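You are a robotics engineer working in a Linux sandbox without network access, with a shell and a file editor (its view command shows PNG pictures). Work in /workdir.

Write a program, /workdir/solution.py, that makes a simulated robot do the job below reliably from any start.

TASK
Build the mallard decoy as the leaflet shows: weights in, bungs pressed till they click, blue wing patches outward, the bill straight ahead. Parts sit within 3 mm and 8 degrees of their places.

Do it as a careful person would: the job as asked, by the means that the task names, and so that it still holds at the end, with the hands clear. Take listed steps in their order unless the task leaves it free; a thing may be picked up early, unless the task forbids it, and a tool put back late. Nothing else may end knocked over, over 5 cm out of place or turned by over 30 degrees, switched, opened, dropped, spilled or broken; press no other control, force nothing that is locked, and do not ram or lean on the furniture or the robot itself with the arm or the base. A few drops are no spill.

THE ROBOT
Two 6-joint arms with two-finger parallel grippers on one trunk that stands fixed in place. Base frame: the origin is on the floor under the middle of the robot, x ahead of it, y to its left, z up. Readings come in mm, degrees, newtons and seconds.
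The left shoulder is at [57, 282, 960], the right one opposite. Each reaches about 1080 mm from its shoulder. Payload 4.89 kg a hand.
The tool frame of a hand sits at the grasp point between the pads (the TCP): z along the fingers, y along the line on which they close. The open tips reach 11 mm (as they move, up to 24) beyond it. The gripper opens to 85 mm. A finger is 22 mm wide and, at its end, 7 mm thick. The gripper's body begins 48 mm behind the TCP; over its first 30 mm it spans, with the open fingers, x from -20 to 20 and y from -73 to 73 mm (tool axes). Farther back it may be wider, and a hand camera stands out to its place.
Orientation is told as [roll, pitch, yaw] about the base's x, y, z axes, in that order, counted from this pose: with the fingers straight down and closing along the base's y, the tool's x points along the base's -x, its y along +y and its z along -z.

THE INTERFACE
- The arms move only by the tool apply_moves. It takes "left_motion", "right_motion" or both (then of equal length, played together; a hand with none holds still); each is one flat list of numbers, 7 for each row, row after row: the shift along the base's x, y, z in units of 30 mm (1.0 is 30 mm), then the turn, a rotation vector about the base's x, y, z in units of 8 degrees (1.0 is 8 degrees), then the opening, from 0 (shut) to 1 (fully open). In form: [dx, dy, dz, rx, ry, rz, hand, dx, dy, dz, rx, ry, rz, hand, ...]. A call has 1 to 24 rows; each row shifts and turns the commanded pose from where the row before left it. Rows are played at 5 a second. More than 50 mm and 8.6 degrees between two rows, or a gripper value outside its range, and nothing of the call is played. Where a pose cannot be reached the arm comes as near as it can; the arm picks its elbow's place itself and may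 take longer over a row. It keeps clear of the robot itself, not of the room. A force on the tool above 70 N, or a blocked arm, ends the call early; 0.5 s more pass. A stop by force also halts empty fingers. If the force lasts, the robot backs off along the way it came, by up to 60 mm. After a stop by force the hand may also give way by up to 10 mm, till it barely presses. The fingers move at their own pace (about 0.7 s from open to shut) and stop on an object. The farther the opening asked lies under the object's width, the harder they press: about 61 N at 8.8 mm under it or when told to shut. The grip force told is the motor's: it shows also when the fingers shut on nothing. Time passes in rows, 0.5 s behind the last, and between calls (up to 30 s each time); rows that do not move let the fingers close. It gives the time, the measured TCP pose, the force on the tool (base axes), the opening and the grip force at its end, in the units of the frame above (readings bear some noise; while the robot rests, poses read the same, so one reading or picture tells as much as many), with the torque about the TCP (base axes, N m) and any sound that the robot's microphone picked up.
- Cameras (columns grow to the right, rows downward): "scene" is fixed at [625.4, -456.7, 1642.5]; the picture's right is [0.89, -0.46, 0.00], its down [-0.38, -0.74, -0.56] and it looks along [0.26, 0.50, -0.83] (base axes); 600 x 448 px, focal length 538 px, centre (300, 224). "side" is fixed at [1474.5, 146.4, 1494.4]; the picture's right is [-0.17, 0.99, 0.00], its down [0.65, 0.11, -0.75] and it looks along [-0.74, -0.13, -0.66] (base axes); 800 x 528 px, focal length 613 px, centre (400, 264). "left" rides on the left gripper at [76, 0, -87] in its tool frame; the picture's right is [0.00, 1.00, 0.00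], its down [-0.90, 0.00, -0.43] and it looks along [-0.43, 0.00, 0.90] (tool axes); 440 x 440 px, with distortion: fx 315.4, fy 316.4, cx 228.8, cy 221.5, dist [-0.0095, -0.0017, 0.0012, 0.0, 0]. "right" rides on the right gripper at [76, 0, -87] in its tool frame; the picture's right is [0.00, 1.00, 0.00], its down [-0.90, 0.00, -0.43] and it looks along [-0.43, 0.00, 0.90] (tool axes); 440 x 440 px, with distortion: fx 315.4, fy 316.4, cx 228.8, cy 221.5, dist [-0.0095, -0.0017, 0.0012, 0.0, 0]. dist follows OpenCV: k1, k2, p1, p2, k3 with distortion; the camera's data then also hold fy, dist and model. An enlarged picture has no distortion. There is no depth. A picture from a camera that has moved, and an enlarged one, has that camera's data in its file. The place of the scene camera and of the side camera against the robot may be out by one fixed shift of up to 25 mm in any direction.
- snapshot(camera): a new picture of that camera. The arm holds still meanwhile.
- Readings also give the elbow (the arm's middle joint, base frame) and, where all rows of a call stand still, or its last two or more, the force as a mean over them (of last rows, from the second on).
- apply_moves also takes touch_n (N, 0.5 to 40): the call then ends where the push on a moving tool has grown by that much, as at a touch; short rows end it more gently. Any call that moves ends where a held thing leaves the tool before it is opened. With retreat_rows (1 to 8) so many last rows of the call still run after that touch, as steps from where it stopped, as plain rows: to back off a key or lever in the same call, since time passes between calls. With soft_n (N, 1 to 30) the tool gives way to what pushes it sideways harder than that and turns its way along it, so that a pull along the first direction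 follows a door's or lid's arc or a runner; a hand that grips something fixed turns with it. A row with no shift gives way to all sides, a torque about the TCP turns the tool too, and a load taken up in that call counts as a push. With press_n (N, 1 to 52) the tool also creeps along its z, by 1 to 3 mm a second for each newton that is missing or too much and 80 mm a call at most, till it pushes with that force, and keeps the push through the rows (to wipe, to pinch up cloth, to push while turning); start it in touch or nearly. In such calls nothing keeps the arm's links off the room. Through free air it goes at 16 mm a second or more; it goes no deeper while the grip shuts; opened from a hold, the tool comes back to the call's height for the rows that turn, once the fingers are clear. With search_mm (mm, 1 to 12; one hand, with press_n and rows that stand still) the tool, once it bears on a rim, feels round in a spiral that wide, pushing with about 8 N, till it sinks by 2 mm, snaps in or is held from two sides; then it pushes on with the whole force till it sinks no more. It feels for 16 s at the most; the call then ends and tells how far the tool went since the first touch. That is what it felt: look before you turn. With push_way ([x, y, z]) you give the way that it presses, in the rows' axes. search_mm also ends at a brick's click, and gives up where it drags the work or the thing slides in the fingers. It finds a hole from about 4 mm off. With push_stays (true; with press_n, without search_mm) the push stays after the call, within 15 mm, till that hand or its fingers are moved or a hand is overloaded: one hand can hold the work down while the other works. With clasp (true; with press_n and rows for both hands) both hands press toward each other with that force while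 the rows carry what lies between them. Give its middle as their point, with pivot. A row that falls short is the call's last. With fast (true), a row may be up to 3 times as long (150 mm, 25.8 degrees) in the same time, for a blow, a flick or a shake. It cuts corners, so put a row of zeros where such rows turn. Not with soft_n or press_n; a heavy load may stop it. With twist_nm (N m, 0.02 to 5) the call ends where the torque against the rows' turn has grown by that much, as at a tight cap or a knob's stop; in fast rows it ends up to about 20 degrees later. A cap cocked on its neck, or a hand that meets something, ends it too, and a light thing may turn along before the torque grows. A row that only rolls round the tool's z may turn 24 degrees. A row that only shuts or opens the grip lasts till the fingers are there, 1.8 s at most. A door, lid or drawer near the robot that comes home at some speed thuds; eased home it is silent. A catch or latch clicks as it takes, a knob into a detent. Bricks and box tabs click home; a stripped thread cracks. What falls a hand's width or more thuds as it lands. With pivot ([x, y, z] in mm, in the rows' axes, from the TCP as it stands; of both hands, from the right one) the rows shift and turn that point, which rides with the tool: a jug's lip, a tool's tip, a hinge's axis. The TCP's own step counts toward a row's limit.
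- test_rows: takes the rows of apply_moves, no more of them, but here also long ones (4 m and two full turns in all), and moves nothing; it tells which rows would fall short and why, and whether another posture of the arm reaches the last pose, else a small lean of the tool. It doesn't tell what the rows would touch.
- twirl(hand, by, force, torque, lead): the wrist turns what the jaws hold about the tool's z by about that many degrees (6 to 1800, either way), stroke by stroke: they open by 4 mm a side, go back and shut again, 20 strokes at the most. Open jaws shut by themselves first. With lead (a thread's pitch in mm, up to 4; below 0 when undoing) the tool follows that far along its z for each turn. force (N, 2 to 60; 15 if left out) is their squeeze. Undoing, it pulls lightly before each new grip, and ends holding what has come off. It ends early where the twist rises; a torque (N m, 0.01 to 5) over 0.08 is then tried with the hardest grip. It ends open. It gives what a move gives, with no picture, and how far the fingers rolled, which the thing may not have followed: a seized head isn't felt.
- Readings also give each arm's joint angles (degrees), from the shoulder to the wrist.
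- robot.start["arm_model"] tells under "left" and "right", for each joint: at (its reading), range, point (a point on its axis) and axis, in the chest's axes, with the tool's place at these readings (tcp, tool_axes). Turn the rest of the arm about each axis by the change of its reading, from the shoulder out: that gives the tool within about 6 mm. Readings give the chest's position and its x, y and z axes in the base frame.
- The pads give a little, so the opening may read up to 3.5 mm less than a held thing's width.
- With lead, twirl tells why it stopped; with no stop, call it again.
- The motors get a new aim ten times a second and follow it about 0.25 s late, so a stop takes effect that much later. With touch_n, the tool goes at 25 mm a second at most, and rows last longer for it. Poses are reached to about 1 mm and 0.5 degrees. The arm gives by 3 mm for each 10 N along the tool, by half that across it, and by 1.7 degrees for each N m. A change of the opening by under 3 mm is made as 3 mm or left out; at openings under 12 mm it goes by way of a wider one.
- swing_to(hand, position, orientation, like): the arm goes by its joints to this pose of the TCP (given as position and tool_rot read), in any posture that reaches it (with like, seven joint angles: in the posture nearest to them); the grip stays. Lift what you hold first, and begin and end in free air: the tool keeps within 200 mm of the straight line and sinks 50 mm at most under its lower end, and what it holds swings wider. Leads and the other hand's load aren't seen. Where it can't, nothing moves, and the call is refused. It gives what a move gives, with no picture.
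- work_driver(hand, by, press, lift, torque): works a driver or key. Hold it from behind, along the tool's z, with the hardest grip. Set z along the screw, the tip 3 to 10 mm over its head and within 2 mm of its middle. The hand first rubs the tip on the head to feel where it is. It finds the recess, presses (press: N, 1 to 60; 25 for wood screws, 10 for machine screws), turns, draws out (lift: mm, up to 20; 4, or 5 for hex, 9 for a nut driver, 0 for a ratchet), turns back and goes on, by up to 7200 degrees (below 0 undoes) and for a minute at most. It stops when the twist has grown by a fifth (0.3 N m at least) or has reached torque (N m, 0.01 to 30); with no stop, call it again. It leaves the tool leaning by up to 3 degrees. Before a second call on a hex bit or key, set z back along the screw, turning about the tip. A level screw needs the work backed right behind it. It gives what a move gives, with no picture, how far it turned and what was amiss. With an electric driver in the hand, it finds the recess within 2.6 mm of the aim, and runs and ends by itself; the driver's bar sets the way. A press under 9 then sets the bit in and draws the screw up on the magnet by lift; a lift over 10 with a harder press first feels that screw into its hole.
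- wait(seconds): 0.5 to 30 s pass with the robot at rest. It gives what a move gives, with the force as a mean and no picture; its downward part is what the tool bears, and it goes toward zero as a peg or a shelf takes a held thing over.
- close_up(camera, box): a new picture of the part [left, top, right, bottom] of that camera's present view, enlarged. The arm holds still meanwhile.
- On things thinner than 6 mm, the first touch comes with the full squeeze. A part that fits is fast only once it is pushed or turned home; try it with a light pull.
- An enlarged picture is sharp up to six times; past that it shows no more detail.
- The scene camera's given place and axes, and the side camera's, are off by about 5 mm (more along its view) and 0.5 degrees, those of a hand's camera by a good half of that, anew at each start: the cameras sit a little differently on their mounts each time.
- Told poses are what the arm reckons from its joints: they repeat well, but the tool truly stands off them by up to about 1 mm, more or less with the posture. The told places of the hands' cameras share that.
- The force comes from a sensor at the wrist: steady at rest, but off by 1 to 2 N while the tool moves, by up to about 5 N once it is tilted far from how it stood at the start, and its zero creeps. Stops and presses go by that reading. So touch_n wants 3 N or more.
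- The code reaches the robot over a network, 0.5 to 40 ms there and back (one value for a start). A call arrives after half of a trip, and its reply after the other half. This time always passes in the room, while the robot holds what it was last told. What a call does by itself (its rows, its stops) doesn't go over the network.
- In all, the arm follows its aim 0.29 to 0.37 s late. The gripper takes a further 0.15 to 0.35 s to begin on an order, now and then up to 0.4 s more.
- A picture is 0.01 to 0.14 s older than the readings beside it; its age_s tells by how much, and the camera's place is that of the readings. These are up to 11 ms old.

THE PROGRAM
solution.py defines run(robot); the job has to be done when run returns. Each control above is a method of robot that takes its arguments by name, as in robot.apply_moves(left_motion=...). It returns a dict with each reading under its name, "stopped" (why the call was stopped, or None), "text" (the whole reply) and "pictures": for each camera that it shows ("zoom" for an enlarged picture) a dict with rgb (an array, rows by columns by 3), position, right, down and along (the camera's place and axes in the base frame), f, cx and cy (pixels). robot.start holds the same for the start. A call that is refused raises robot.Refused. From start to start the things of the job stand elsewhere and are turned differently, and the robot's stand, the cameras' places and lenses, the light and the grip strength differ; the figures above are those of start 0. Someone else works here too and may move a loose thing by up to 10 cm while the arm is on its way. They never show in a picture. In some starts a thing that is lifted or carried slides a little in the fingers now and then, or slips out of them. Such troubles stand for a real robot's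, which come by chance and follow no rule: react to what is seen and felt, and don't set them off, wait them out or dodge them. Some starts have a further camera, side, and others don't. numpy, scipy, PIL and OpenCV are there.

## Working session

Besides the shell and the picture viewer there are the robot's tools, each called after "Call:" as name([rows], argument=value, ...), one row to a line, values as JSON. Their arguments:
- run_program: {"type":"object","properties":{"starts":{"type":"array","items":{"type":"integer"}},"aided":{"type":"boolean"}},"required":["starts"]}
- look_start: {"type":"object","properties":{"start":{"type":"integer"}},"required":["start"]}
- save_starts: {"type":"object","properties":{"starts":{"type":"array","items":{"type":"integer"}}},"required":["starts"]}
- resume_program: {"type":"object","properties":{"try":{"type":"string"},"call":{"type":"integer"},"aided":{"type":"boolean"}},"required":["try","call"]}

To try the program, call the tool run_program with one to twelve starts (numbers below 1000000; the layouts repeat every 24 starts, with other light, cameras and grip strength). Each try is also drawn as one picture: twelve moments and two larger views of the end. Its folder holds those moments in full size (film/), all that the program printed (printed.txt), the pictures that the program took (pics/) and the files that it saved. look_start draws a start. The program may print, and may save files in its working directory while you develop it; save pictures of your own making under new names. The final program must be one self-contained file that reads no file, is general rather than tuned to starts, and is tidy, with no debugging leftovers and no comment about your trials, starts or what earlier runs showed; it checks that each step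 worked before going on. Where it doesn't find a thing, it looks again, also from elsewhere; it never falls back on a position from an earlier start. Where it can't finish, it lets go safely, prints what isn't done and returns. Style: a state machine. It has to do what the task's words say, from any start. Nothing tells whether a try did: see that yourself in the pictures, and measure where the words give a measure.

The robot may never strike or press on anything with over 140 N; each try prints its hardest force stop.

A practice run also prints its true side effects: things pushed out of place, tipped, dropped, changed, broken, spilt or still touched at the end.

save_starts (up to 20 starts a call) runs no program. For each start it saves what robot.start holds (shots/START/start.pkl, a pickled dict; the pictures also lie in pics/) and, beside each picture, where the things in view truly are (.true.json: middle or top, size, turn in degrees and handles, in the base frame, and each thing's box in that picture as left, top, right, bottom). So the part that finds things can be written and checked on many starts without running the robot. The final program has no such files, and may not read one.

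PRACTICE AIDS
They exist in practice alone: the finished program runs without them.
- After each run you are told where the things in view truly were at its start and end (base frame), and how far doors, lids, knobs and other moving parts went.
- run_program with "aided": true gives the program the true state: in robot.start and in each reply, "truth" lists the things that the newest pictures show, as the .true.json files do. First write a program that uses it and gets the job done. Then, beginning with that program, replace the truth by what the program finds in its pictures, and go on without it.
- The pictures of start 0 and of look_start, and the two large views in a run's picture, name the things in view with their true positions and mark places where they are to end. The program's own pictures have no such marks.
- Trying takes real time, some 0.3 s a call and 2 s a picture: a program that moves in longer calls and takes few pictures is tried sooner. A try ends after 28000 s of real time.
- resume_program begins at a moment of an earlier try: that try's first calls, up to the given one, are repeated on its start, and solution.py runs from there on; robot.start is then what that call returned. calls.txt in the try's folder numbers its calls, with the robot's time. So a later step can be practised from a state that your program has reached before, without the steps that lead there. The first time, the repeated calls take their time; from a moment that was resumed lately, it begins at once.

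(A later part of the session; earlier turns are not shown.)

```bash
cd /workdir; cat src/05_arm.py src/06_planner.py
```

```text
# ---------------------------------------------------------------------------------- the arms

SHOULDER = np.array([60.0, 420.0, 960.0])
SIDESTEP, UPPER_ARM, FOREARM, WRIST, HAND = 134.0, 425.0, 392.0, 100.0, 242.0
STRETCH = 809.0
JOINT_RANGE = np.array([(-165, -85, 5, -55, 15, -170), (165, 105, 155, 262, 165, 170)])
FULLY_OPEN = 85.0
DOWN = [0, 0, -1]


class Mishap(Exception):
    """A part has slipped out of the fingers, or an arm did not get where it was sent."""


class Arm:
    """One arm: its kinematics, its last readings and its camera."""

    def __init__(self, robot, name):
        self.robot, self.name, self.side = robot, name, 1 if name == "left" else -1
        self.shoulder = SHOULDER * (1, self.side, 1)
        self.lens = robot.start["pictures"][name]
        self.told_mount = self.mount = NOMINAL_MOUNT
        self.parking = shift(450, 450 * self.side, 1080) @ FINGERS_DOWN
        self.load = None    # the part in the fingers, posed in the tool frame
        self.clicks = 0
        self.unloaded = 0.0    # the upward force that was read before the last touch
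        self.read(robot.start)
        self.order = min(self.opening, FULLY_OPEN)

    def read(self, reply):
        self.reply = reply  # dev
        self.stopped = reply["stopped"]
        self.clicks += any(line.startswith("heard") and ("snap" in line or "click" in line)
                           for line in reply["text"].splitlines())
        self.pose = shift(*reply[f"{self.name}_position"]) @ turn(*reply[f"{self.name}_tool_rot"]) @ FINGERS_DOWN
        self.opening = reply[f"{self.name}_grip_width"]
        self.force = np.array(reply[f"{self.name}_ft_force"])
        if self.load and (self.opening < 4 or "left the tool" in (self.stopped or "")):
            self.load = None
            raise Mishap

    def wrist(self, tools):
        """For tool poses: the wrist's middle, the shoulder's swing and the wrist's two cross axes."""
        middle = tools[..., :3, 3] - HAND * tools[..., :3, 2]
        x, y, _ = np.moveaxis(middle - self.shoulder, -1, 0)
        swing = np.arctan2(y, x) + self.side * np.arcsin(SIDESTEP / np.maximum(np.hypot(x, y), SIDESTEP))
        aside = vectors(-np.sin(swing), np.cos(swing), 0)
        return middle, swing, aside, unit(np.cross(tools[..., :3, 2], aside))

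    def joints(self, tools):
        """The six joint angles for tool poses, and how far the two long links have to stretch."""
        x, y, z, _ = np.moveaxis(tools[..., :3, :], -1, 0)
        middle, swing, aside, link = self.wrist(tools)
        ahead, end = np.cross(aside, UP), middle - WRIST * link - self.shoulder
        out, high = np.sum(end * ahead, -1), end[..., 2]
        stretch = np.hypot(out, high)
        bend = (stretch ** 2 - UPPER_ARM ** 2 - FOREARM ** 2) / (2 * UPPER_ARM * FOREARM)
        elbow = np.arccos(np.clip(bend, -1, 1))
        lift = np.arctan2(out, high) - np.arctan2(FOREARM * np.sin(elbow), UPPER_ARM + FOREARM * np.cos(elbow))
        nod = lift + elbow + np.pi / 2 - np.arctan2(np.sum(link * ahead, -1), link[..., 2])
        lean = np.pi / 2 + self.side * np.arcsin(np.clip(np.sum(z * aside, -1), -1, 1))
        roll = -self.side * np.arctan2(np.sum(y * link, -1), -np.sum(x * link, -1))
        return np.degrees(np.stack([-self.side * swing, lift, elbow, nod, lean, roll], -1)), stretch

    def links(self, tools):
        """Points along the middle of the wrist and the forearm."""
        middle, _, aside, link = self.wrist(tools)
        corner = middle - WRIST * link
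        end = corner + self.side * SIDESTEP * aside
        back = unit(self.shoulder - end)
        return np.stack([middle, (middle + corner) / 2, corner, (corner + end) / 2, end]
                        + [end + back * length for length in (60, 120, 180)], -2)

    def tool_at(self, joints):
        swing, lift, elbow, nod, lean, roll = joints
        return (shift(*self.shoulder) @ turn(z=-self.side * swing) @ shift(y=-self.side * SIDESTEP)
                @ turn(y=lift) @ shift(z=UPPER_ARM) @ turn(y=elbow) @ shift(z=FOREARM)
                @ turn(y=-nod) @ shift(x=WRIST) @ turn(x=self.side * (lean - 90)) @ FINGERS_DOWN
                @ turn(z=-self.side * roll) @ shift(z=HAND))

    def strain(self, tools):
        """A cost that grows toward the limits of the arm and is infinite beyond them."""
        joints, stretch = self.joints(tools)
        inside = np.all((joints > JOINT_RANGE[0]) & (joints < JOINT_RANGE[1]), -1) & (stretch < STRETCH)
        cost = (np.maximum(stretch - STRETCH + 30, 0) / 22) ** 2 + (np.maximum(np.abs(joints[..., 5]) - 150, 0) / 15) ** 2
        return np.where(inside, cost, np.inf)

    def on_raster(self, goal):
        """The arm goes by whole millimetres and half degrees; this is the nearest such goal."""
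        way = np.rint(goal[:3, 3] - self.pose[:3, 3])
        spin = twist(np.r_[0, 0, 0, np.rint(2 * untwist(goal @ inv(self.pose))[3:]) / 2])
        return pose((spin @ self.pose)[:3, :3], self.pose[:3, 3] + way)

    def move(self, *poses, opening=None, rest=1, pace=40.0, **guard):
        """Moves on straight lines through the poses; tells whether it got to the end."""
        self.order = self.order if opening is None else float(np.clip(opening, 0, FULLY_OPEN))
        steps, last = [], self.pose
        for goal in map(self.on_raster, poses):
            step = np.r_[goal[:3, 3] - last[:3, 3], untwist(goal @ inv(last))[3:]]
            count = int(max(norm(step[:3]) / pace, norm(step[3:]) / 8)) + 1
            steps += [step / count / (30, 30, 30, 8, 8, 8)] * count
            last = goal
        rows = [[*step, self.order / FULLY_OPEN] for step in steps + [np.zeros(6)] * rest]
        for first in range(0, len(rows), 24):
            motion = np.ravel(rows[first:first + 24]).tolist()
            self.read(self.robot.apply_moves(**{f"{self.name}_motion": motion}, **guard))
            if self.stopped:
                return False
        return True

    def lower(self, depth, force=6):
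        """Goes gently down; tells whether it touched something."""
        self.unloaded = self.force[2]
        return not self.move(shift(z=-depth) @ self.pose, pace=3, touch_n=force, rest=0)

    def press(self, forces, depth=np.inf):
        """Pushes down with one force after the other, giving way to the sides, till the tool is that
        deep or has followed up a click; then eases off."""
        clicks, floor = self.clicks, self.pose[2, 3] - depth
        for force in forces:
            clicked = self.clicks > clicks
            self.move(rest=6, press_n=force, push_way=DOWN, soft_n=1.5)
            note(f"press {force}: F {self.force} z {self.pose[2, 3]:.1f} above floor {self.pose[2, 3] - floor:.1f} {self.stopped}")  # dev
            if clicked or self.stopped or self.pose[2, 3] < floor:
                break
        self.ease()

    def feel_for_hole(self):
        self.move(rest=4, press_n=12, push_way=DOWN, search_mm=3)
        note(f"search: F {self.force} {self.stopped} {[l for l in self.reply['text'].splitlines() if not l.startswith(('left', 'right', 'chest', 'time'))]}")  # dev
        self.ease()

    def ease(self):
        self.move(rest=8, press_n=float(np.clip(self.unloaded + 3, 1, 10)), push_way=DOWN, soft_n=1.5)

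    def picture(self, box):
        reply = self.robot.close_up(camera=self.name, box=[int(round(edge)) for edge in box])
        picture = reply["pictures"]["zoom"]
        axes = np.transpose([picture["right"], picture["down"], picture["along"]])
        return picture, pose(Rotation.from_matrix(axes).as_matrix(), picture["position"])

    def box_around(self, points):
        """The square of the camera's picture that holds the points."""
        lens, size = self.lens, len(self.lens["rgb"])
        local = moved(inv(self.pose @ self.mount), points)
        pixels = local[:, :2] / np.maximum(local[:, 2:], 1) * lens["f"] + (lens["cx"], lens["cy"])
        low, high = np.clip(pixels.min(0), 0, size), np.clip(pixels.max(0), 0, size)
        half = np.clip((high - low).max() / 2, size / 10, size / 2)
        middle = np.clip((low + high) / 2, half, size - half)
        return [*(middle - half), *(middle + half)]

    def look(self, points=None, margin=8.0):
        """A view of the points, enlarged as far as they allow, or of all that the camera sees."""
        size = len(self.lens["rgb"])
        box = [0, 0, size, size]
        if points is not None:
            box = self.box_around(np.concatenate([points + step for step in margin * np.r_[np.eye(3), -np.eye(3)]]))
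        picture, told = self.picture(box)
        self.pose = mean_pose([self.pose, told @ inv(self.told_mount)])
        return View(picture, self.pose @ self.mount, [(hand_shape(round(self.opening)), self.pose)])

    def foresee(self, tool):
        """A view that tells what the camera would have in sight with the tool in this pose."""
        in_the_way = [(hand_shape(round(self.opening)), tool), (self.load.kind.shape, tool @ self.load.pose)]
        return View(self.lens, tool @ self.mount, in_the_way)

    def carried(self):
        return Thing(self.load.kind, self.pose @ self.load.pose)

    def points(self, opening=0):
        """The hand and its load, or the empty hand opened at least so far, in the tool frame."""
        if self.load:
            return np.r_[hand_points(self.opening), self.load.points()]
        return hand_points(max(self.opening, self.order, opening))

    def calibrate(self):
        """Finds how the camera truly sits on the gripper, from the finger pads in its pictures."""
        pictures, mounts = [], []
        for opening, sides in ((10, [0]), (42, [-1, 1]), (FULLY_OPEN, [-1, 1])):
            self.move(opening=opening, rest=3)
            for side in sides:
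                middle = np.array([0, side * (self.opening / 2 + 3), finger_tip(self.opening) - 14])
                picture, told = self.picture(self.box_around(moved(self.pose, middle + 28 * np.r_[np.eye(3), -np.eye(3)])))
                pictures.append((picture, pads_shape(self.opening)))
                mounts.append(inv(self.pose) @ told)
        self.told_mount = mean_pose(mounts)
        sights = [(View(picture, self.told_mount), pads) for picture, pads in pictures]
        guesses = [shift(*self.told_mount[:3, 2] * depth) for depth in (0, -7, 7, -14, 14)]
        fit = max((fit_outline(sights, guess, (3, 3, 3, 0.15, 0.15, 0.15), self.told_mount) for guess in guesses),
                  key=lambda fit: fit.support)
        self.mount = inv(fit.pose) @ self.told_mount if fit.support > 0.6 else self.told_mount
        note(f"calibrated {fit.support:.2f} {untwist(inv(self.told_mount) @ self.mount)}")  # dev
        return fit.support > 0.8


# ---------------------------------------------------------------------------------- grips

PICK_SWEEP, RELEASE_SWEEP = 10, 6    # the fingers open so much wider than the part


@dataclass
class Grips:
    """Ways to hold a part: tool poses in its frame, the widths between the pads, and costs."""
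    tools: np.ndarray
    widths: np.ndarray
    costs: np.ndarray

    def __getitem__(self, which):
        return Grips(self.tools[which], self.widths[which], self.costs[which])

    @staticmethod
    def joined(several):
        return Grips(*(np.concatenate(each) for each in zip(*(vars(grips).values() for grips in several))))


def bite(shape, tips, costs, thinning=1):
    """Shuts the pads on a shape with their tips at these poses; returns the grips that hold."""
    points, normals = np.float32(shape.points[::thinning]), np.float32(shape.normals[::thinning])
    back = np.float32(inv(tips))
    x, y, z = (back[:, axis, :3] @ points.T + back[:, axis, 3:] for axis in range(3))
    x = np.abs(x)
    in_reach = (x < 13) & (z < 1.5)
    on_pad = (np.hypot(np.maximum(x - 6, 0), np.maximum(z + 5, 0)) < 3.8) & (z > -30)
    spoilt = np.any((z < -58) & (x < 25) | (z < -90), 1)
    contacts, faces, areas = [], [], []
    for side in (1, -1):
        outmost = np.where(on_pad, side * y, -999).max(1, keepdims=True)
        touching = np.float32(on_pad & (side * y > outmost - 0.3))
        spoilt |= np.any(in_reach & (side * y > outmost + 2), 1)
        contacts.append(touching @ points / np.maximum(touching.sum(1, keepdims=True), 1))
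        faces.append(side * unit(touching @ normals))
        areas.append(touching.sum(1) * shape.spacing ** 2 * thinning)
    line, closing = contacts[0] - contacts[1], tips[:, :3, 1]
    square = np.min([np.sum(unit(line) * face, -1) for face in faces + [closing]], 0)
    slants = np.degrees(np.arccos(np.clip(square, -1, 1)))
    widths = np.clip(np.sum(line * closing, -1), 0, FULLY_OPEN)
    middles = np.sum(((contacts[0] + contacts[1]) / 2 - tips[:, :3, 3]) * closing, -1)
    tools = tips.copy()
    tools[:, :3, 3] += closing * middles[:, None] - tips[:, :3, 2] * finger_tip(widths)[:, None]
    costs = costs + (np.maximum(slants - 8, 0) / 5) ** 2 + 15 / (np.min(areas, 0) + 1)
    return Grips(tools, widths, costs)[~spoilt & (slants < 22) & (widths > 8) & (widths < FULLY_OPEN - PICK_SWEEP)]


@lru_cache(maxsize=None)
def grips(kind):
    """The usual ways to hold an upright part."""
    swivels = [0] if kind.is_round else [back + aside for back in (0, 180) for aside in (-24, -12, 0, 12, 24)]
    rolls = (-5, 0, 5) if kind.is_round else (-30, -22, -15, -10, -5, 0, 5, 10, 15, 22, 30)
    x, z = pad_outline(kind.width).T
    pads = np.concatenate([vectors(x, side * (kind.width / 2 + 6.7), z) for side in (1, -1)])
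    found = []
    for swivel, roll in product(swivels, rolls):
        tips, costs = [], []
        for pitch, higher in product(range(-45, 46, 5), kind.shallower):
            tool = (shift(*kind.pinch) @ turn(x=roll, z=swivel + kind.skew) @ turn(y=pitch) @ FINGERS_DOWN
                    @ shift(x=np.clip(pitch / 8, -4, 4)))
            lowest = moved(tool, pads)[:, 2].min()
            tips.append(tool @ shift(z=(kind.floor + higher - lowest) / tool[2, 2] + finger_tip(kind.width)))
            costs.append((roll / (2.5 if kind.is_round else 5)) ** 2 + higher / 2
                         + (min(swivel % 180, -swivel % 180) / 6) ** 2)
        found.append(bite(kind.shape, np.array(tips), 1.5 * np.array(costs)))
    return Grips.joined(found)


def odd_grips(kind, lying):
    """Ways to take hold, from above, of any bit of a part that lies in this pose."""
    if kind.is_round:
        closings = [(spin, 0) for spin in spins(24)[:12]] + [(turn(x=90), 1)]
    else:
        leans = [(turn(), 0)] + [(turn(**{axis: angle}), 2) for axis in "xz" for angle in (-12, 12)]
        closings = [(axis @ lean, cost) for axis in (turn(), turn(z=90), turn(x=90)) for lean, cost in leans]
    points, found = kind.shape.points, []
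    for (closing, cost), angle in product(closings, range(0, 360, 15)):
        frame = closing @ turn(y=angle)
        rise = (lying @ frame)[2]
        if rise[2] < -0.65 and abs(rise[1]) < 0.55:
            x, _, z = (points @ frame[:3, :3]).T
            places = vectors(*np.meshgrid(np.arange(x.min(), x.max() + 2, 4), 0,
< truncated lines 281-334 >
...es(1, 2)

    middles, halves = shadows(axes, givers.widths, RELEASE_SWEEP)
    others, other_halves = shadows(axes @ turned, takers.widths, PICK_SWEEP)
    others += axes @ second[:, :3, 3:]
    return np.min([(np.abs(middles - others[..., [box]]) - halves - other_halves[..., [box]]).max(1)
                   for box in range(6)], (0, 2))


# ---------------------------------------------------------------------------------- planning

APPROACH, STAND_OFF = 50.0, 100.0    # the last stretch is straight: down to a part, and toward the other hand
REGRIP_COST, HANDOVER_COST = 7.0, 18.0
SQUARE_ON = pose([[0, -1, 0], [-1, 0, 0], [0, 0, -1]])    # a camera that looks straight down


def slope(tools):
    """How far the fingers lean from pointing straight down."""
    return 180 - tilt(tools)


def reach_costs(arm, relief, tools, onward):
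    """What it costs an arm to hold the tool in these poses and in those that follow on them."""
    return np.where(relief.strikes(arm.links(tools)), np.inf, arm.strain(tools) + arm.strain(onward) / 2)


def stance_costs(arms, relief, parts, held, sweep, care=1):
    """What it costs to come down to a part: for each arm, each pose of the part and each grip."""
    tools = parts[:, None] @ held.tools
    costs = np.array([reach_costs(arm, relief, tools, shift(z=APPROACH) @ tools) for arm in arms])
    fit = np.isfinite(costs).any(0)
    costs[:, fit] += by_width(np.broadcast_to(held.widths, fit.shape)[fit],
                              lambda which, width: relief.crowding(tools[fit][which], hand_points(width, sweep)))
    return costs + care * (slope(tools) / 23) ** 2


@dataclass
class Hold:
    """An arm with its grip on a part."""
    arm: Arm
    grip: np.ndarray
    width: float


class Errand(Enum):
    SEAT = auto()
    SET_DOWN = auto()
    HAND_OVER = auto()


@dataclass
class Plan:
    """An arm takes a part that lies at the start, and brings it to the goal."""
    cost: float
    errand: Errand = None
    hold: Hold = None
    start: np.ndarray = None
    goal: np.ndarray = None
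    taker: Hold = None

    def __lt__(self, other):
        return self.cost < other.cost


class Planner:
    """Weighs the ways to bring a part, on the table or in a hand, nearer to its seat."""

    def __init__(self, world, arms, step, part, start, held=None):
        self.world, self.arms, self.step, self.kind = world, arms, step, part.kind
        self.relief = world.relief(part)
        self.slack = shift(z=1.5 if held else 0)
        self.seats = self.slack @ world.body.pose @ step.seat(step.let_go) @ likenesses(part.kind)
        self.starts, self.taking = start[None], np.array([np.inf])
        if held:
            self.choice = Grips(held.grip[None], np.array([held.width]), np.zeros(1))
            self.taking = np.array([[[0.0 if arm is held.arm else np.inf]] for arm in arms])
        elif tilt(start) < 10:
            self.weigh(part, start @ likenesses(part.kind), grips(part.kind))
        if np.isinf(self.taking.min()):
            odd = odd_grips(part.kind, start)
            self.weigh(part, start[None], odd[np.argsort(odd.costs + (slope(start @ odd.tools) / 23) ** 2)[:4000]])

    def weigh(self, part, starts, choice):
        """Keeps the grips that an arm can take, the cheapest first, and what taking them costs each arm
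        from each of the poses in which the part looks as it does."""
        taking = stance_costs(self.arms, self.relief, starts, choice, PICK_SWEEP) + choice.costs
        own, tools = Relief(self.world.table - 99, [part]), starts[:, None] @ choice.tools

        def scraping(which, width):
            hand = hand_points(width + PICK_SWEEP)
            return own.crowding(tools[0, which], hand[hand[:, 2] < finger_tip(width) - 20])

        taking[..., np.isinf(by_width(choice.widths, scraping))] = np.inf
        probe = 25 * np.eye(3) * (0, 1, 1)
        for tool in self.world.missed:
            taking += 15 * (norm(moved(tools, probe) - moved(tool, probe), axis=-1).max(-1) < 10)
        order = np.argsort(taking.min((0, 1)))[:max(np.isfinite(taking).any((0, 1)).sum(), 1)]
        self.starts, self.taking, self.choice = starts, taking[..., order], choice[order]

    def hold(self, arm, grip):
        """The hold and the part's pose at the start, for an arm and a grip given by their numbers."""
        hold = Hold(self.arms[arm], self.choice.tools[grip], self.choice.widths[grip])
        return hold, self.starts[self.taking[arm, :, grip].argmin()]

    def cheapest(self, errand, goals, which, giving):
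        if not giving.size:
            return Plan(np.inf)
        total = self.taking.min(1)[:, None, which] + giving
        arm, goal, grip = np.unravel_index(total.argmin(), total.shape)
        return Plan(total.min(), errand, *self.hold(arm, which[grip]), goals[goal])

    def upright(self, count):
        """The numbers of the cheapest grips that could stand the part upright."""
        lean = slope(self.choice.tools)
        order = np.argsort(self.taking.min((0, 1)) + (lean / 23) ** 2)
        return order[lean[order] < 58][:count]

    def seating(self, choice):
        return stance_costs(self.arms, self.relief, self.seats, choice, RELEASE_SWEEP, 4 if self.step.tight else 1)

    def free_spots(self, rotation):
        """Poses in this rotation, spun in twelve ways, on the clearest spots that both arms reach."""
        table, shape = self.world.table, self.kind.shape
        clear = cv2.distanceTransform((self.relief.tight < table + 1).astype(np.uint8), cv2.DIST_L2, 3)
        grid = vectors(*np.meshgrid(np.arange(690, 931, 20), np.arange(-300, 301, 20)), table).reshape(-1, 3)
        room = clear[cells(grid)] - shape.radius
        liking = np.minimum(room, 50) - np.abs(grid[:, 1]) / 12 - np.abs(grid[:, 0] - 740) / 12
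        spots = []
        for index in np.argsort(-liking):
            if room[index] > 12 and len(spots) < 5 and all(norm(grid[index] - spot) > 70 for spot in spots):
                spots.append(grid[index])
        resting = pose(rotation, -np.r_[(rotation @ shape.middle)[:2], np.min(shape.points @ rotation[2])])
        return np.array([shift(*spot) @ spin @ resting for spot in spots for spin in spins(12)]).reshape(-1, 4, 4)

    def to_seat(self):
        which = self.upright(2000 // len(self.seats))
        return self.cheapest(Errand.SEAT, self.seats, which, self.seating(self.choice[which]))

    def to_regrip(self):
        """Stands the part upright where an arm can take it anew."""
        spots, usual, which = self.free_spots(np.eye(3)), grips(self.kind), self.upright(40)
        seating = self.seating(usual).min(1) + usual.costs
        good = np.unique(np.argsort(seating)[:, :12])
        again = stance_costs(self.arms, self.relief, spots, usual[good], PICK_SWEEP) + seating[:, None, good]
        giving = stance_costs(self.arms, self.relief, self.slack @ spots, self.choice[which], PICK_SWEEP)
        return self.cheapest(Errand.SET_DOWN, spots, which, giving + again.min((0, 2))[:, None] + REGRIP_COST)

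    def aside(self):
        """Lays the part, turned about the vertical only, where there is room."""
        spots, which = self.free_spots(self.starts[0, :3, :3]), np.arange(len(self.choice.costs))[:40]
        giving = stance_costs(self.arms, self.relief, self.slack @ spots, self.choice[which], PICK_SWEEP)
        return self.cheapest(Errand.SET_DOWN, spots, which, giving)

    def to_other_hand(self):
        """Turns the part in the air so that the other hand can take it by a grip that stands it upright."""
        givers, takers, picking = self.choice[:1500], all_upright_grips(self.kind), self.taking.min(1)[:, :1500]
        between = np.degrees(np.arccos(np.clip(givers.tools[:, :3, 2] @ takers.tools[:, :3, 2].T, -1, 1)))
        costs = np.where(between > 110, ((between - 135) / 25) ** 2, np.inf) + takers.costs + (slope(takers.tools) / 16) ** 2
        order = np.argsort(costs + picking.min(0)[:, None], axis=None)[:min(np.isfinite(costs).sum(), 400000)]
        plans = [Plan(np.inf)]
        for first in range(0, len(order), 20000):
            give, take = np.unravel_index(order[first:first + 20000], costs.shape)
            gaps = hands_gap(givers[give], takers[take])
            totals = picking[:, give] + costs[give, take] + np.where(gaps > 2, 20 / np.maximum(gaps, 2), np.inf)
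            for index in np.argsort(totals, axis=None)[:min(np.isfinite(totals).sum(), 40)]:
                arm, pair = np.unravel_index(index, totals.shape)
                hold, start = self.hold(arm, give[pair])
                taker = Hold(self.arms[1 - arm], takers.tools[take[pair]], takers.widths[take[pair]])
                cost, goal = self.meeting(hold, taker)
                plans.append(Plan(HANDOVER_COST + totals[arm, pair] + cost, Errand.HAND_OVER, hold, start, goal, taker))
            if np.isfinite(min(plans).cost):
                break
        return min(plans)

    def meeting(self, giver, taker):
        """The cost and the pose of the part for passing it from hand to hand."""
        first, second = giver.grip[:3, 2], taker.grip[:3, 2]
        across = unit(second - first) * giver.arm.side
        up = unit(np.cross(np.cross(across, 0.01 * giver.grip[:3, 0] - first - second), across))
        between = pose(np.c_[np.cross(across, up), across, up], (giver.grip[:3, 3] + taker.grip[:3, 3]) / 2)
        goals = shift(z=self.world.ceiling()) @ meeting_frames() @ inv(between)
        costs = 0
        for hold in (giver, taker):
            tools = goals @ hold.grip
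            costs = (costs + reach_costs(hold.arm, self.relief, tools, tools @ shift(z=-STAND_OFF))
                     + (slope(tools) / 70) ** 2 + (np.maximum(35 - hold.arm.joints(tools)[0][:, 4], 0) / 10) ** 2)
        return costs.min(), goals[costs.argmin()]

    def best(self):
        """The cheapest plan; where none gets the part upright, one that brings it to a better spot."""
        best, least = Plan(np.inf), self.taking.min()
        for extra, way in ((0, self.to_seat), (REGRIP_COST, self.to_regrip), (HANDOVER_COST + 10, self.to_other_hand)):
            if best.cost > least + extra:
                best = min(best, way())
        if np.isinf(best.cost) and np.isfinite(least):
            best = self.aside()
            best.cost += 200
        return best


def plan_pick(world, arms, step, part):
    """The cheapest plan for a loose part; one with like ends that lies flat may be stood on either."""
    either = part.kind.is_reversible and tilt(part.pose) > 45
    starts = [part.pose] + [part.pose @ end_over_end(part.kind)] * int(either)
    return min(Planner(world, arms, step, part, start).best() for start in starts)


@lru_cache(maxsize=None)
def meeting_frames():
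    return np.array([shift(x, 0, 125) @ turn(x=roll, z=yaw) @ turn(y=dip)
                     for x, yaw, roll, dip in product((720, 800), (-25, 0, 25), (-15, 0, 15), range(-120, 61, 20))])


def plan_press(world, arms, step, part):
    """The hold, on a part in its seat, for pressing on it with shut finger tips; or None."""
    top, pitches = part.kind.shape.points[:, 2].max(), np.arange(-45, 46, 5)
    tools = np.array([shift(z=top + 4.9) @ turn(y=pitch) @ FINGERS_DOWN
                      @ shift(x=6.08 * np.sign(pitch), z=4.9 - finger_tip(0)) for pitch in pitches])
    seats = world.body.pose @ step.seat(step.let_go) @ spins(24)
    costs = stance_costs(arms, world.relief(part), seats, Grips(tools, 0 * pitches, 0 * pitches), 0, 4)
    arm, spin, tool = np.unravel_index(costs.argmin(), costs.shape)
    return Hold(arms[arm], spins(24)[spin] @ tools[tool], 0) if np.isfinite(costs.min()) else None


def vantages(world, arm, thing, distance, count):
    """A cost, and tool poses from which an arm's camera sees a thing from different sides."""
    target, sides = thing.middle(), [turn(y=lean, z=side) @ turn(z=-side) for lean in (15, 28, 40) for side in range(0, 360, 30)]
    cameras = shift(*target) @ np.array(sides)[:, None] @ spins(12) @ shift(z=distance) @ SQUARE_ON @ turn(x=-8)
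    tools, relief = cameras @ inv(arm.mount), world.relief()
    costs = reach_costs(arm, relief, tools, tools) + (slope(tools) / 35) ** 2
    fit = np.isfinite(costs)
    costs[fit] += relief.crowding(shift(z=-25) @ tools[fit], arm.points(FULLY_OPEN))
    for index, camera in enumerate(cameras[:, 0]):
        costs[index] += 15 * (1 - View(arm.lens, camera).shows(thing.points()[::25], world.blockers(thing)).mean())
    chosen, total, joints = [], 0, arm.joints(tools)[0]
    last = arm.joints(arm.pose)[0]
    for _ in range(count):
        costs_now = costs + np.abs(joints - last).max(-1) / 60
        side, spin = np.unravel_index(costs_now.argmin(), costs.shape)
        chosen, total, last = chosen + [tools[side, spin]], total + costs_now.min(), joints[side, spin]
        costs = costs + 30 * np.exp((cameras[..., :3, 2] @ cameras[side, spin, :3, 2] - 1) * 8)
    return total, chosen


def seat_vantage(world, arm, seat, over):
    """A tool pose at or beside the one over the seat, where the held part hides little of the body."""
    (shape, others), relief = world.landmarks(), world.relief()
    tools = np.array([over] + [shift(*spin[:2, 0] * way) @ over for way in (40, 80) for spin in spins(8)])
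    costs = reach_costs(arm, relief, tools, tools) + relief.crowding(tools, arm.points())
    for index, tool in enumerate(tools):
        marks = Scan(arm.foresee(tool), shape, world.body.pose, seat, 0, others).points
        costs[index] += apart(over, tool)[0] / 4 - min(np.sum(norm(marks - seat[:3, 3], axis=1) < 75), 100)
    return tools[costs.argmin()]


def way_out(tool):
    """Two poses that take open fingers clear of a part: along their pads, then straight up."""
    near = shift(*20 * unit(UP - tool[:3, 1] * tool[2, 1])) @ tool
    return near, shift(z=APPROACH - 20) @ near


def route(world, arm, goal):
    """Poses that lead the hand and its load over everything on the table to the goal."""
    relief, ceiling, points = world.relief(), world.ceiling(), arm.points()

    def clear(tool):
        return np.isfinite(reach_costs(arm, relief, tool, tool) + relief.crowding(tool[None], points)[0])

    def raised(tool):
        tool = shift(z=max(ceiling - moved(tool, points)[:, 2].min(), 0)) @ tool
        inward = 5 * unit((arm.shoulder * (1, 0.5, 1) - tool[:3, 3]) * (1, 1, 0))
        tries = (shift(*inward * count) @ tool for count in range(60))
        return next(filter(clear, tries), tool)

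    step = untwist(inv(arm.pose) @ goal)
    straight = [arm.pose @ twist(step * share) for share in (0.25, 0.5, 0.75)]
    if norm(step[:3]) < 40 and norm(step[3:]) < 20 and all(map(clear, straight)):
        return [goal]
    first, last = (arm.joints(raised(tool))[0] for tool in (arm.pose, goal))
    count = int(np.abs(last - first).max() / 7) + 2
    return [raised(arm.tool_at(joints)) for joints in np.linspace(first, last, count)] + [goal]
```

```bash
cd /workdir; cat src/07_machine.py
```

```text
# ---------------------------------------------------------------------------------- the state machine

class State(Enum):
    CALIBRATE = auto()    # find how the hand cameras sit
    SURVEY = auto()       # look over the whole table
    PEER = auto()         # look for weights that have fallen into the bores
    PLAN = auto()         # choose what to do next
    EXAMINE = auto()      # find how a part lies, from close by
    FETCH = auto()        # go over the part and measure it
    GRASP = auto()
    CARRY = auto()        # measure the part in the fingers and take it on its way
    HAND_OVER = auto()
    SET_DOWN = auto()
    ALIGN = auto()        # measure the body and bring the part over its seat
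    SEEK_BODY = auto()    # the body is not where it was
    SEAT = auto()
    CHECK = auto()        # measure the part that was let go
    PRESS = auto()        # push a tight part home with the finger tips
    RECOVER = auto()      # after a mishap
    INSPECT = auto()      # look the finished decoy over
    FINISH = auto()
    GIVE_UP = auto()
    END = auto()


MOST_VISITS = {State.SURVEY: 8, State.PLAN: 60, State.CARRY: 30}    # within one step; to other states 15
LIGHT_PUSH, PINCHED_PUSH, FIRM_PUSH = [12], [24, 32, 32], [12, 24, 32, 40, 46, 52, 52]
STATIONS = [[(760, 460, -15, 10), (830, 330, -10, 10), (830, 220, -75, -20), (860, 20, -60, -15)],
            [(770, 440, 0, 0), (860, 400, -8, 0), (860, 230, -18, 0), (860, 60, -30, 0)]]    # x, y, spin, lean


class Builder:
    """Each state is the method of its name, and returns the next state."""

    def __init__(self, robot):
        self.robot, self.world = robot, World()
        self.arms = [Arm(robot, "left"), Arm(robot, "right")]
        self.arm = self.arms[0]    # the arm at work
        self.step = STEPS[0]       # the step in hand, its part and the plan for it
        self.part = self.job = None
        self.pressed = set()       # the steps whose part has clicked or has had the full push
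        self.visits = Counter()

    def run(self, state=State.CALIBRATE):
        while state is not State.END:
            self.visits[len(self.world.seated), state] += 1
            if self.tries(state) > MOST_VISITS.get(state, 15):
                state = State.GIVE_UP
            note(f"== {state.name} {self.step.kind.name}", self)  # dev
            try:
                state = getattr(self, state.name.lower())()
            except Mishap:
                state = State.RECOVER
            except self.robot.Refused:
                note(traceback.format_exc())  # dev
                state = State.GIVE_UP

    def tries(self, state):
        return self.visits[len(self.world.seated), state]

    # ------------------------------------------------------------------ moves

    def go(self, arm, goal, opening=None):
        arm.move(*route(self.world, arm, goal), opening=opening, rest=2, pace=28 if arm.load else 40)
        distance, angle = apart(arm.pose, goal)
        if arm.stopped or distance > 5 or angle > 4:
            note(f"astray {distance:.1f} {angle:.1f} {arm.stopped} {arm.reply['text'][:600]}")  # dev
            self.arm = next((each for each in self.arms if each.load), arm)
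            raise Mishap

    def travel(self, arm, goal, opening=None):
        """Takes the other arm out of the way, and this one to the goal."""
        for other in self.arms:
            if other is not arm and apart(other.pose, other.parking)[0] > 20:
                self.go(other, other.parking)
        self.arm = arm
        self.go(arm, goal, None if arm.load else opening)

    def close_on(self, hold, part, *path):
        """Leads the open fingers round the part and shuts them; tells whether they hold it."""
        arm = hold.arm
        arm.move(*path, pace=10, touch_n=6, rest=2)
        note(f"at grasp: off {untwist(inv(path[-1]) @ arm.pose)} force {arm.force} {arm.stopped}")  # dev
        if apart(arm.pose, path[-1])[0] < 2.5:
            held = inv(arm.pose) @ part.pose
            arm.move(opening=0)
            note(f"shut: {arm.opening} of {hold.width:.1f} force {arm.force} {untwist(inv(path[-1]) @ arm.pose)}")  # dev
            if abs(arm.opening - hold.width) < 3.5:
                arm.load = Thing(part.kind, held)
                return True
            arm.move(opening=hold.width + PICK_SWEEP)
        return False

    def let_go(self):
        """Opens the fingers and takes them clear of the part."""
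        arm = self.arm
        self.part, arm.load = arm.carried(), None
        self.world.loose.append(self.part)
        arm.move(opening=arm.opening + RELEASE_SWEEP, rest=2)
        arm.move(*way_out(arm.pose), pace=15, rest=2)

    def weigh_load(self):
        arm, part = self.arm, self.arm.carried()
        return Planner(self.world, self.arms, self.step, part, part.pose, Hold(arm, inv(arm.load.pose), arm.opening))

    def set_aside(self):
        """Plans to be rid of the part in the fingers, however it may be held."""
        self.job = self.weigh_load().aside()
        return State.SET_DOWN if self.job.errand else State.GIVE_UP

    def over_seat(self, height):
        """The tool pose that holds the load over its seat, its underside at this height."""
        spin = heading(self.world.on_body(self.arm.carried().pose)) if self.arm.load.kind.is_round else 0
        return self.world.seat(self.step, height) @ turn(z=spin) @ inv(self.arm.load.pose)

    def load_height(self):
        return self.world.on_body(self.arm.carried().pose)[2, 3]

    def settle(self):
        """Tells whether a part that fits loosely is down on its seat.  One that has cocked in the
        fingers on its way is set straight and lowered again."""
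        arm, step = self.arm, self.step
        for _ in range(3):
            self.measure_load(self.look_at_seat(45))
            height = self.load_height()
            if height < step.let_go + 2.5 or height > step.meets - 1.5:
                return height < step.let_go + 2.5
            note(f"settle from {untwist(inv(self.world.body.pose @ step.seat(DECK)) @ arm.carried().pose)}")  # dev
            arm.move(self.over_seat(height + 1), pace=3, rest=2)
            arm.lower(height - step.let_go + 3)
        return False

    # ------------------------------------------------------------------ looks

    def look_around(self, thing, distance, count):
        """Takes a camera to one side of the thing after the other; yields the arm at each."""
        arms = [self.arm] if self.arm.load else self.arms
        options = [(*vantages(self.world, arm, thing, distance, count), arm) for arm in arms]
        cost, tools, arm = min(options, key=lambda option: option[0])
        note(f"look around {[round(o[0], 1) for o in options]}")  # dev
        for tool in tools if np.isfinite(cost) else []:
            self.travel(arm, tool, FULLY_OPEN)
            yield arm

    def look_at_seat(self, reach):
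        around_seat = moved(self.world.body.pose @ self.step.seat(DECK), circle(reach, 0))
        return self.arm.look(np.r_[around_seat, self.arm.carried().points()] if self.arm.load else around_seat)

    def measure_load(self, view):
        """Fits the held part, also where it has slid in the fingers; tells whether it could."""
        arm, part, best = self.arm, self.arm.carried(), Fit(None, -1)
        pivot = arm.pose @ shift(z=finger_tip(arm.opening) - 6)
        for doubt in ((0.5, 0.4, 0.5, 1, 1, 1.5), (3, 0.5, 3, 3, 10, 4), (6, 1, 6, 4, 25, 6)):
            if best.support < 0.85:
                fit = fit_outline([(view, part.kind.shape)], part.pose, doubt, pivot, self.world.blockers())
                best = fit if fit.support > best.support + 0.1 else best
                note(f"load {doubt[0]}: {fit.support:.2f} n {fit.count} {untwist(inv(pivot) @ fit.pose @ inv(part.pose) @ pivot)}")  # dev
        note("load", view=view, fit=(part.kind, best.pose, self.world.blockers()))  # dev
        if best.support > 0.42:
            arm.load.pose = inv(arm.pose) @ best.pose
        return best.support > 0.42

    def measure_body(self, view, doubt):
        """Fits the body; tells whether it is there.  A second look at little of it changes nothing."""
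        world, (shape, others) = self.world, self.world.landmarks()
        if self.arm.load:
            others.append((self.arm.load.kind.shape, self.arm.carried().pose))
        guess = shift(*world.body.pose[:3, 3]) @ turn(z=heading(world.body.pose))
        pivot = guess @ self.step.seat(DECK)
        fit = fit_outline([(view, shape)], guess, np.array([1, 1, 0.4, 0, 0, 0.5]) * doubt, pivot, others)
        note(f"body {doubt}: {fit.support:.2f} n {fit.count} {untwist(inv(pivot) @ fit.pose @ inv(guess) @ pivot)} z {fit.pose[2, 3]:.1f}", view=view, fit=(BODY, fit.pose, others))  # dev
        if fit.count < 45:
            return doubt < 2
        if fit.support > 0.5:
            world.body.pose = fit.pose
            world.level(fit.pose[2, 3])
        return fit.support > 0.5

    def measure_seated(self, view, step, heights, *without):
        """The best fit for a part that should be on its seat at one of these heights."""
        doubt = (0.7, 0.7, 1.5, 1, 1, 0) if step.kind.is_round else (1, 1, 1.5, 1, 1, 3)
        best, others = Fit(None), self.world.blockers(*without)
        for height in heights:
            fit = fit_outline([(view, step.kind.shape)], self.world.body.pose @ step.seat(height), doubt, None, others)
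            best = fit if fit.count > 10 and fit.support > best.support + 0.06 else best
        if best.count:  # dev
            note(f"seated: {best.support:.2f} n {best.count} {untwist(inv(self.world.body.pose @ step.seat()) @ best.pose)}", view=view, fit=(step.kind, best.pose, others))  # dev
        return best

    # ------------------------------------------------------------------ states

    def calibrate(self):
        for arm in self.arms:
            if not arm.calibrate():
                arm.move(shift(x=120, z=max(1130 - arm.pose[2, 3], 0)) @ arm.pose)
                arm.calibrate()
        return State.SURVEY

    def survey(self):
        world, views, again = self.world, [], self.world.body is not None
        if self.tries(State.SURVEY) % 3 == 0:
            world.loose, world.phantoms = [], []
        for stations in STATIONS[::1 if self.tries(State.SURVEY) % 2 else -1]:
            may_lie = again or bool(views)
            for arm, (x, y, spin, lean) in product(sorted(self.arms, key=lambda arm: arm is not self.arm), stations):
                camera = shift(x, arm.side * y, BENCH_HEIGHT + 450) @ turn(y=-lean, z=arm.side * spin) @ SQUARE_ON
                self.travel(arm, camera @ inv(arm.mount), FULLY_OPEN)
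                views.append(arm.look())
                note("survey", view=views[-1])  # dev
            if take_stock(world, views, may_lie):
                break
        compare(self)  # dev
        if not (world.body and world.body.is_sure):
            return State.SURVEY
        return State.PEER if again and self.step.kind is WEIGHT else State.PLAN

    def peer(self):
        world = self.world
        for step in world.open_steps():
            if step.kind is WEIGHT:
                mouth = Thing(BUNG, world.body.pose @ step.seat(DECK))
                for arm in self.look_around(mouth, 230, 1):
                    self.step, view = step, arm.look(mouth.points(), margin=70)
                    if self.measure_body(view, 3) and shows_weight(world, view, step):
                        world.seated[step] = step.seat()
        return State.PLAN

    def plan(self):
        world, steps = self.world, self.world.open_steps()
        if not steps:
            return State.INSPECT
        self.step = steps[0]
        steps = [step for step in steps if step.kind is self.step.kind]
        parts = [part for part in world.loose if part.kind is self.step.kind]
        if not world.body.is_sure or len(parts) < len(steps):
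            return State.SURVEY
        for self.part in parts:
            if not self.part.is_sure:
                return State.EXAMINE
        for step, self.part in product(steps, parts):
            where = world.on_body(self.part.pose)
            home = step in self.pressed or not step.tight or not step.clicks and where[2, 3] < step.home + 1
            if step.is_met(where) and home:
                world.loose.remove(self.part)
                world.seated[step] = where
                return State.PLAN
            if step.tight and step.is_begun(where):
                self.step = step
                return State.PRESS
        options = [(plan_pick(world, self.arms, self.step, part), part) for part in parts]
        options = [(plan, part) for plan, part in options if plan.errand]
        if not options:
            return State.SURVEY
        self.job, self.part = min(options, key=lambda option: option[0].cost - 300 * (option[1].middle()[2] > world.table + DECK))
        self.part.pose = self.job.start
        note(f"plan {self.job.hold.arm.name} {self.job.errand} cost {self.job.cost:.1f} part {untwist(self.part.pose)} grip {untwist(self.job.hold.grip @ inv(FINGERS_DOWN))}")  # dev
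        return State.FETCH

    def examine(self):
        world, part, wide_views, close_views = self.world, self.part, [], []
        for arm in self.look_around(part, 230, 3):
            wide_views.append(arm.look())
            note("examine wide", view=wide_views[-1])  # dev
            close_views.append(arm.look(part.points(), margin=22))
            note("examine close", view=close_views[-1])  # dev
        fit = identify(world, part, wide_views, close_views) if wide_views else Fit(None)
        if fit.support < 0.5:
            note(f"examined: {fit.support:.2f}")  # dev
            world.loose.remove(part)
            world.phantoms += [Thing(part.kind, fit.pose)] if wide_views else []
            return State.PLAN
        part.pose, part.is_sure = tidied(part.kind, fit.pose), True
        note(f"examined: {fit.support:.2f} n {fit.count} at {part.middle()} tilt {tilt(part.pose):.0f}")  # dev
        compare(self, part)  # dev
        return State.PLAN

    def fetch(self):
        hold, part = self.job.hold, self.part
        self.travel(hold.arm, way_out(part.pose @ hold.grip)[1], hold.width + PICK_SWEEP)
        view, others = hold.arm.look(part.points(), margin=14), self.world.blockers(part)
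        spin = 0 if part.kind.is_round and tilt(part.pose) < 10 else 5
        fit = fit_outline([(view, part.kind.shape)], part.pose, (5, 5, 1.5, 0.2, 0.2, spin), shift(*part.middle()), others)
        note(f"fetch: {fit.support:.2f} n {fit.count} {untwist(inv(part.pose) @ fit.pose)}", view=view, fit=(part.kind, fit.pose, others))  # dev
        if fit.support < 0.5:
            self.world.missed.append(part.pose @ hold.grip)
            part.is_sure = False
            return State.PLAN
        distance, angle = apart(part.pose, fit.pose)
        part.pose = fit.pose
        return State.PLAN if distance > 5 or angle > 5 else State.GRASP

    def grasp(self):
        arm, part, tool = self.arm, self.part, self.part.pose @ self.job.hold.grip
        if self.close_on(self.job.hold, part, *way_out(tool)[::-1], tool):
            self.world.loose.remove(part)
            arm.move(shift(z=APPROACH) @ arm.pose, pace=15, rest=2)
            return State.CARRY
        arm.move(*way_out(arm.pose), pace=15)
        self.world.missed.append(tool)
        part.is_sure = False
        return State.PLAN

    def carry(self):
        arm, step = self.arm, self.step
        if not any(self.measure_load(arm.look(arm.carried().points(), margin)) for margin in (8, 30)):
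            return self.set_aside()
        self.job = self.weigh_load().best()
        note(f"carry {self.job.errand} cost {self.job.cost:.1f}")  # dev
        if self.job.errand is not Errand.SEAT:
            return {Errand.SET_DOWN: State.SET_DOWN, Errand.HAND_OVER: State.HAND_OVER}.get(self.job.errand, State.GIVE_UP)
        over = shift(z=step.meets - step.let_go + 35) @ self.job.goal @ self.job.hold.grip
        self.travel(arm, seat_vantage(self.world, arm, self.world.body.pose @ step.seat(DECK), over))
        return State.ALIGN

    def hand_over(self):
        giver, hold, taker = self.arm, self.job.taker, self.job.taker.arm
        meeting, planned = self.job.goal @ self.job.hold.grip, giver.load.pose
        self.travel(giver, meeting @ shift(z=-STAND_OFF))
        self.go(taker, self.job.goal @ hold.grip @ shift(z=-STAND_OFF), hold.width + PICK_SWEEP)
        giver.move(meeting, pace=15, rest=2)
        measured = self.measure_load(giver.look(giver.carried().points()))
        distance, angle = apart(planned, giver.load.pose)
        if not measured or distance > 2 or angle > 4:
            giver.move(giver.pose @ shift(z=-STAND_OFF), pace=15)
            return State.CARRY
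        part, views = giver.carried(), []
        for way in (STAND_OFF - 10, 35):
            taker.move(part.pose @ hold.grip @ shift(z=-way), pace=15, rest=2)
            views.append(taker.look(part.points()))
            note("taker", view=views[-1])  # dev
        fit = polished(views, part.kind.shape, part, (1.5, 1.5, 1.5, 1, 1, 1), [(hand_shape(round(giver.opening)), giver.pose)])
        note(f"taker sees {fit.support:.2f} n {fit.count} {untwist(inv(part.pose) @ fit.pose)}", view=views[-1], fit=(part.kind, fit.pose, []))  # dev
        part.pose = fit.pose if fit.support > 0.45 else part.pose
        tool = part.pose @ hold.grip
        if self.close_on(hold, part, tool @ shift(z=-30), tool):
            self.arm, giver.load = taker, None
            giver.move(opening=giver.opening + RELEASE_SWEEP, rest=2)
        for arm in sorted(self.arms, key=lambda arm: arm is self.arm):
            arm.move(arm.pose @ shift(z=-STAND_OFF), pace=15, rest=2)
        return State.CARRY

    def set_down(self):
        arm, goal, planned = self.arm, self.job.goal, self.arm.load.pose
        self.travel(arm, shift(z=35) @ goal @ inv(planned))
        measured = self.measure_load(arm.look(arm.carried().points()))
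        distance, angle = apart(planned, arm.load.pose)
        if measured and (distance > 3 or angle > 5):
            return State.CARRY
        if measured:
            arm.move(shift(z=12) @ goal @ inv(arm.load.pose), pace=15, rest=2)
        arm.lower(arm.carried().points()[:, 2].min() - self.world.table + (4 if measured else 15), force=4)
        note(f"set down: {arm.stopped} {untwist(arm.carried().pose)}")  # dev
        self.let_go()
        where = self.part.pose
        self.part.is_sure = measured and tilt(where) < 4 and abs(where[2, 3] - self.world.table) < 4
        if self.part.is_sure:
            self.part.pose = shift(*where[:2, 3], self.world.table) @ turn(z=heading(where))
        return State.PLAN

    def align(self):
        arm, height, planned = self.arm, self.step.meets + 7, self.arm.load.pose
        for doubt in (4, 1, 1, 1):
            view = arm.look() if doubt > 1 else self.look_at_seat(45)
            measured = self.measure_load(view)
            distance, angle = apart(planned, arm.load.pose)
            if not measured or distance > 3 or angle > 5:
                break
            if not self.measure_body(view, doubt):
                return State.SEEK_BODY
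            distance, angle = apart(arm.pose, self.over_seat(height))
            note(f"align off {distance:.2f} {angle:.2f}")  # dev
            if distance < 1.5 and angle < 2:
                return State.SEAT
            arm.move(self.over_seat(height + 20 * (distance > 35)), self.over_seat(height), pace=15, rest=2)
        arm.move(shift(z=25) @ arm.pose, pace=15, rest=2)
        return State.CARRY

    def seek_body(self):
        views = []
        for arm in self.look_around(self.world.body, 400, 3):
            views.append(arm.look())
            views[-1].in_the_way.append((arm.load.kind.shape, arm.carried().pose))
            note("seek", view=views[-1])  # dev
        return State.CARRY if views and find_body(self.world, views) else self.set_aside()

    def seat(self):
        arm, step, clicks = self.arm, self.step, self.arm.clicks
        arm.move(self.over_seat(step.meets + 3), rest=2)
        note(f"over: {untwist(inv(self.world.body.pose @ step.seat(DECK)) @ arm.carried().pose)}")  # dev
        arm.lower(self.load_height() - step.let_go + 2.5)
        note(f"seat: {arm.stopped} height {self.load_height() - DECK:.2f} want {step.let_go - DECK:.1f} F {arm.force}")  # dev
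        if self.load_height() > step.let_go + 1.2:
            arm.press(LIGHT_PUSH)
        if self.load_height() > step.meets - 0.7:
            arm.feel_for_hole()
        if step.tight:
            entered = self.load_height() < step.meets - 0.7
            if entered:
                arm.press(PINCHED_PUSH, np.inf if step.clicks else self.load_height() - step.home)
        else:
            entered = self.settle()
        note(f"seated at {untwist(inv(self.world.body.pose @ step.seat(DECK)) @ arm.carried().pose)}")  # dev
        if not entered:
            arm.move(shift(z=step.meets + 30 - self.load_height()) @ arm.pose, pace=10)
            return State.CARRY
        self.pressed -= {step}
        if arm.clicks > clicks:
            self.pressed.add(step)
        self.let_go()
        return State.CHECK

    def check(self):
        world, step, part, view = self.world, self.step, self.part, self.look_at_seat(70)
        part.is_sure = False
        if not self.measure_body(view, 1.5):
            return State.SURVEY
        if step.kind is RING:
            dowel = self.measure_seated(view, DOWEL_STEP, [DOWEL_STEP.home], DOWEL_STEP)
            if dowel.support > 0.6:
                world.seated[DOWEL_STEP] = world.on_body(dowel.pose)
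        sunk = step.kind is WEIGHT
        fit = self.measure_seated(view, step, [step.let_go] if sunk else np.arange(step.home, step.meets, 4), part)
        if fit.support > (0.75 if sunk else 0.5):
            part.pose, part.is_sure = fit.pose, True
        elif sunk:
            world.loose.remove(part)
            if not shows_weight(world, view, step):
                return State.PEER
            world.seated[step] = step.seat()
        return State.PLAN

    def press(self):
        world, step, part = self.world, self.step, self.part
        hold, height = plan_press(world, self.arms, step, part), world.on_body(part.pose)[2, 3]
        if not hold:
            return State.GIVE_UP
        arm = hold.arm
        self.travel(arm, world.body.pose @ step.seat(height + 35) @ hold.grip, 0)
        if not self.measure_body(self.look_at_seat(70), 3):
            return State.SURVEY
        arm.move(world.body.pose @ step.seat(height + 5) @ hold.grip, pace=15, rest=2)
        arm.lower(height - step.home + 8)
        arm.press(FIRM_PUSH)
        part.pose = world.body.pose @ step.seat(world.on_body(arm.pose @ inv(hold.grip))[2, 3])
        note(f"pressed to {untwist(inv(world.body.pose @ step.seat(DECK)) @ arm.pose @ inv(hold.grip))}")  # dev
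        self.pressed.add(step)
        arm.move(shift(z=APPROACH) @ arm.pose, opening=40, pace=15, rest=2)
        return State.CHECK

    def recover(self):
        arm = self.arm
        arm.move(shift(z=APPROACH) @ arm.pose, pace=15, rest=2)
        return State.CARRY if arm.load else State.SURVEY

    def inspect(self):
        world, verdicts = self.world, {step: [] for step in STEPS if not step.kind.is_round}
        for arm in self.look_around(world.body, 380, 2):
            view = arm.look(world.body.points(), margin=40)
            if not self.measure_body(view, 2):
                return State.SURVEY
            for step, met in verdicts.items():
                fit = self.measure_seated(view, step, [step.home], step)
                met.append(fit.support > 0.45 and step.is_met(world.on_body(fit.pose)))
        amiss = [step for step, met in verdicts.items() if met and not any(met)]
        for step in amiss:
            world.loose.append(Thing(step.kind, world.body.pose @ world.seated.pop(step), is_sure=False))
        return State.PLAN if amiss else State.FINISH

    def finish(self):
        self.travel(self.arm, self.arm.parking)
        print("The decoy is built.")
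        return State.END

    def give_up(self):
        with suppress(Mishap, self.robot.Refused):
            if self.arm.load and self.set_aside() is State.SET_DOWN:
                self.set_down()
            if self.arm.load:
                self.arm.lower(self.arm.carried().points()[:, 2].min() - self.world.table + 5, force=4)
                self.let_go()
        with suppress(Mishap, self.robot.Refused):
            self.travel(self.arm, self.arm.parking)
        print("Not done:", ", ".join(step.kind.name for step in self.world.open_steps()) or "the last inspection")
        return State.END


def run(robot):
    Builder(robot).run()
```

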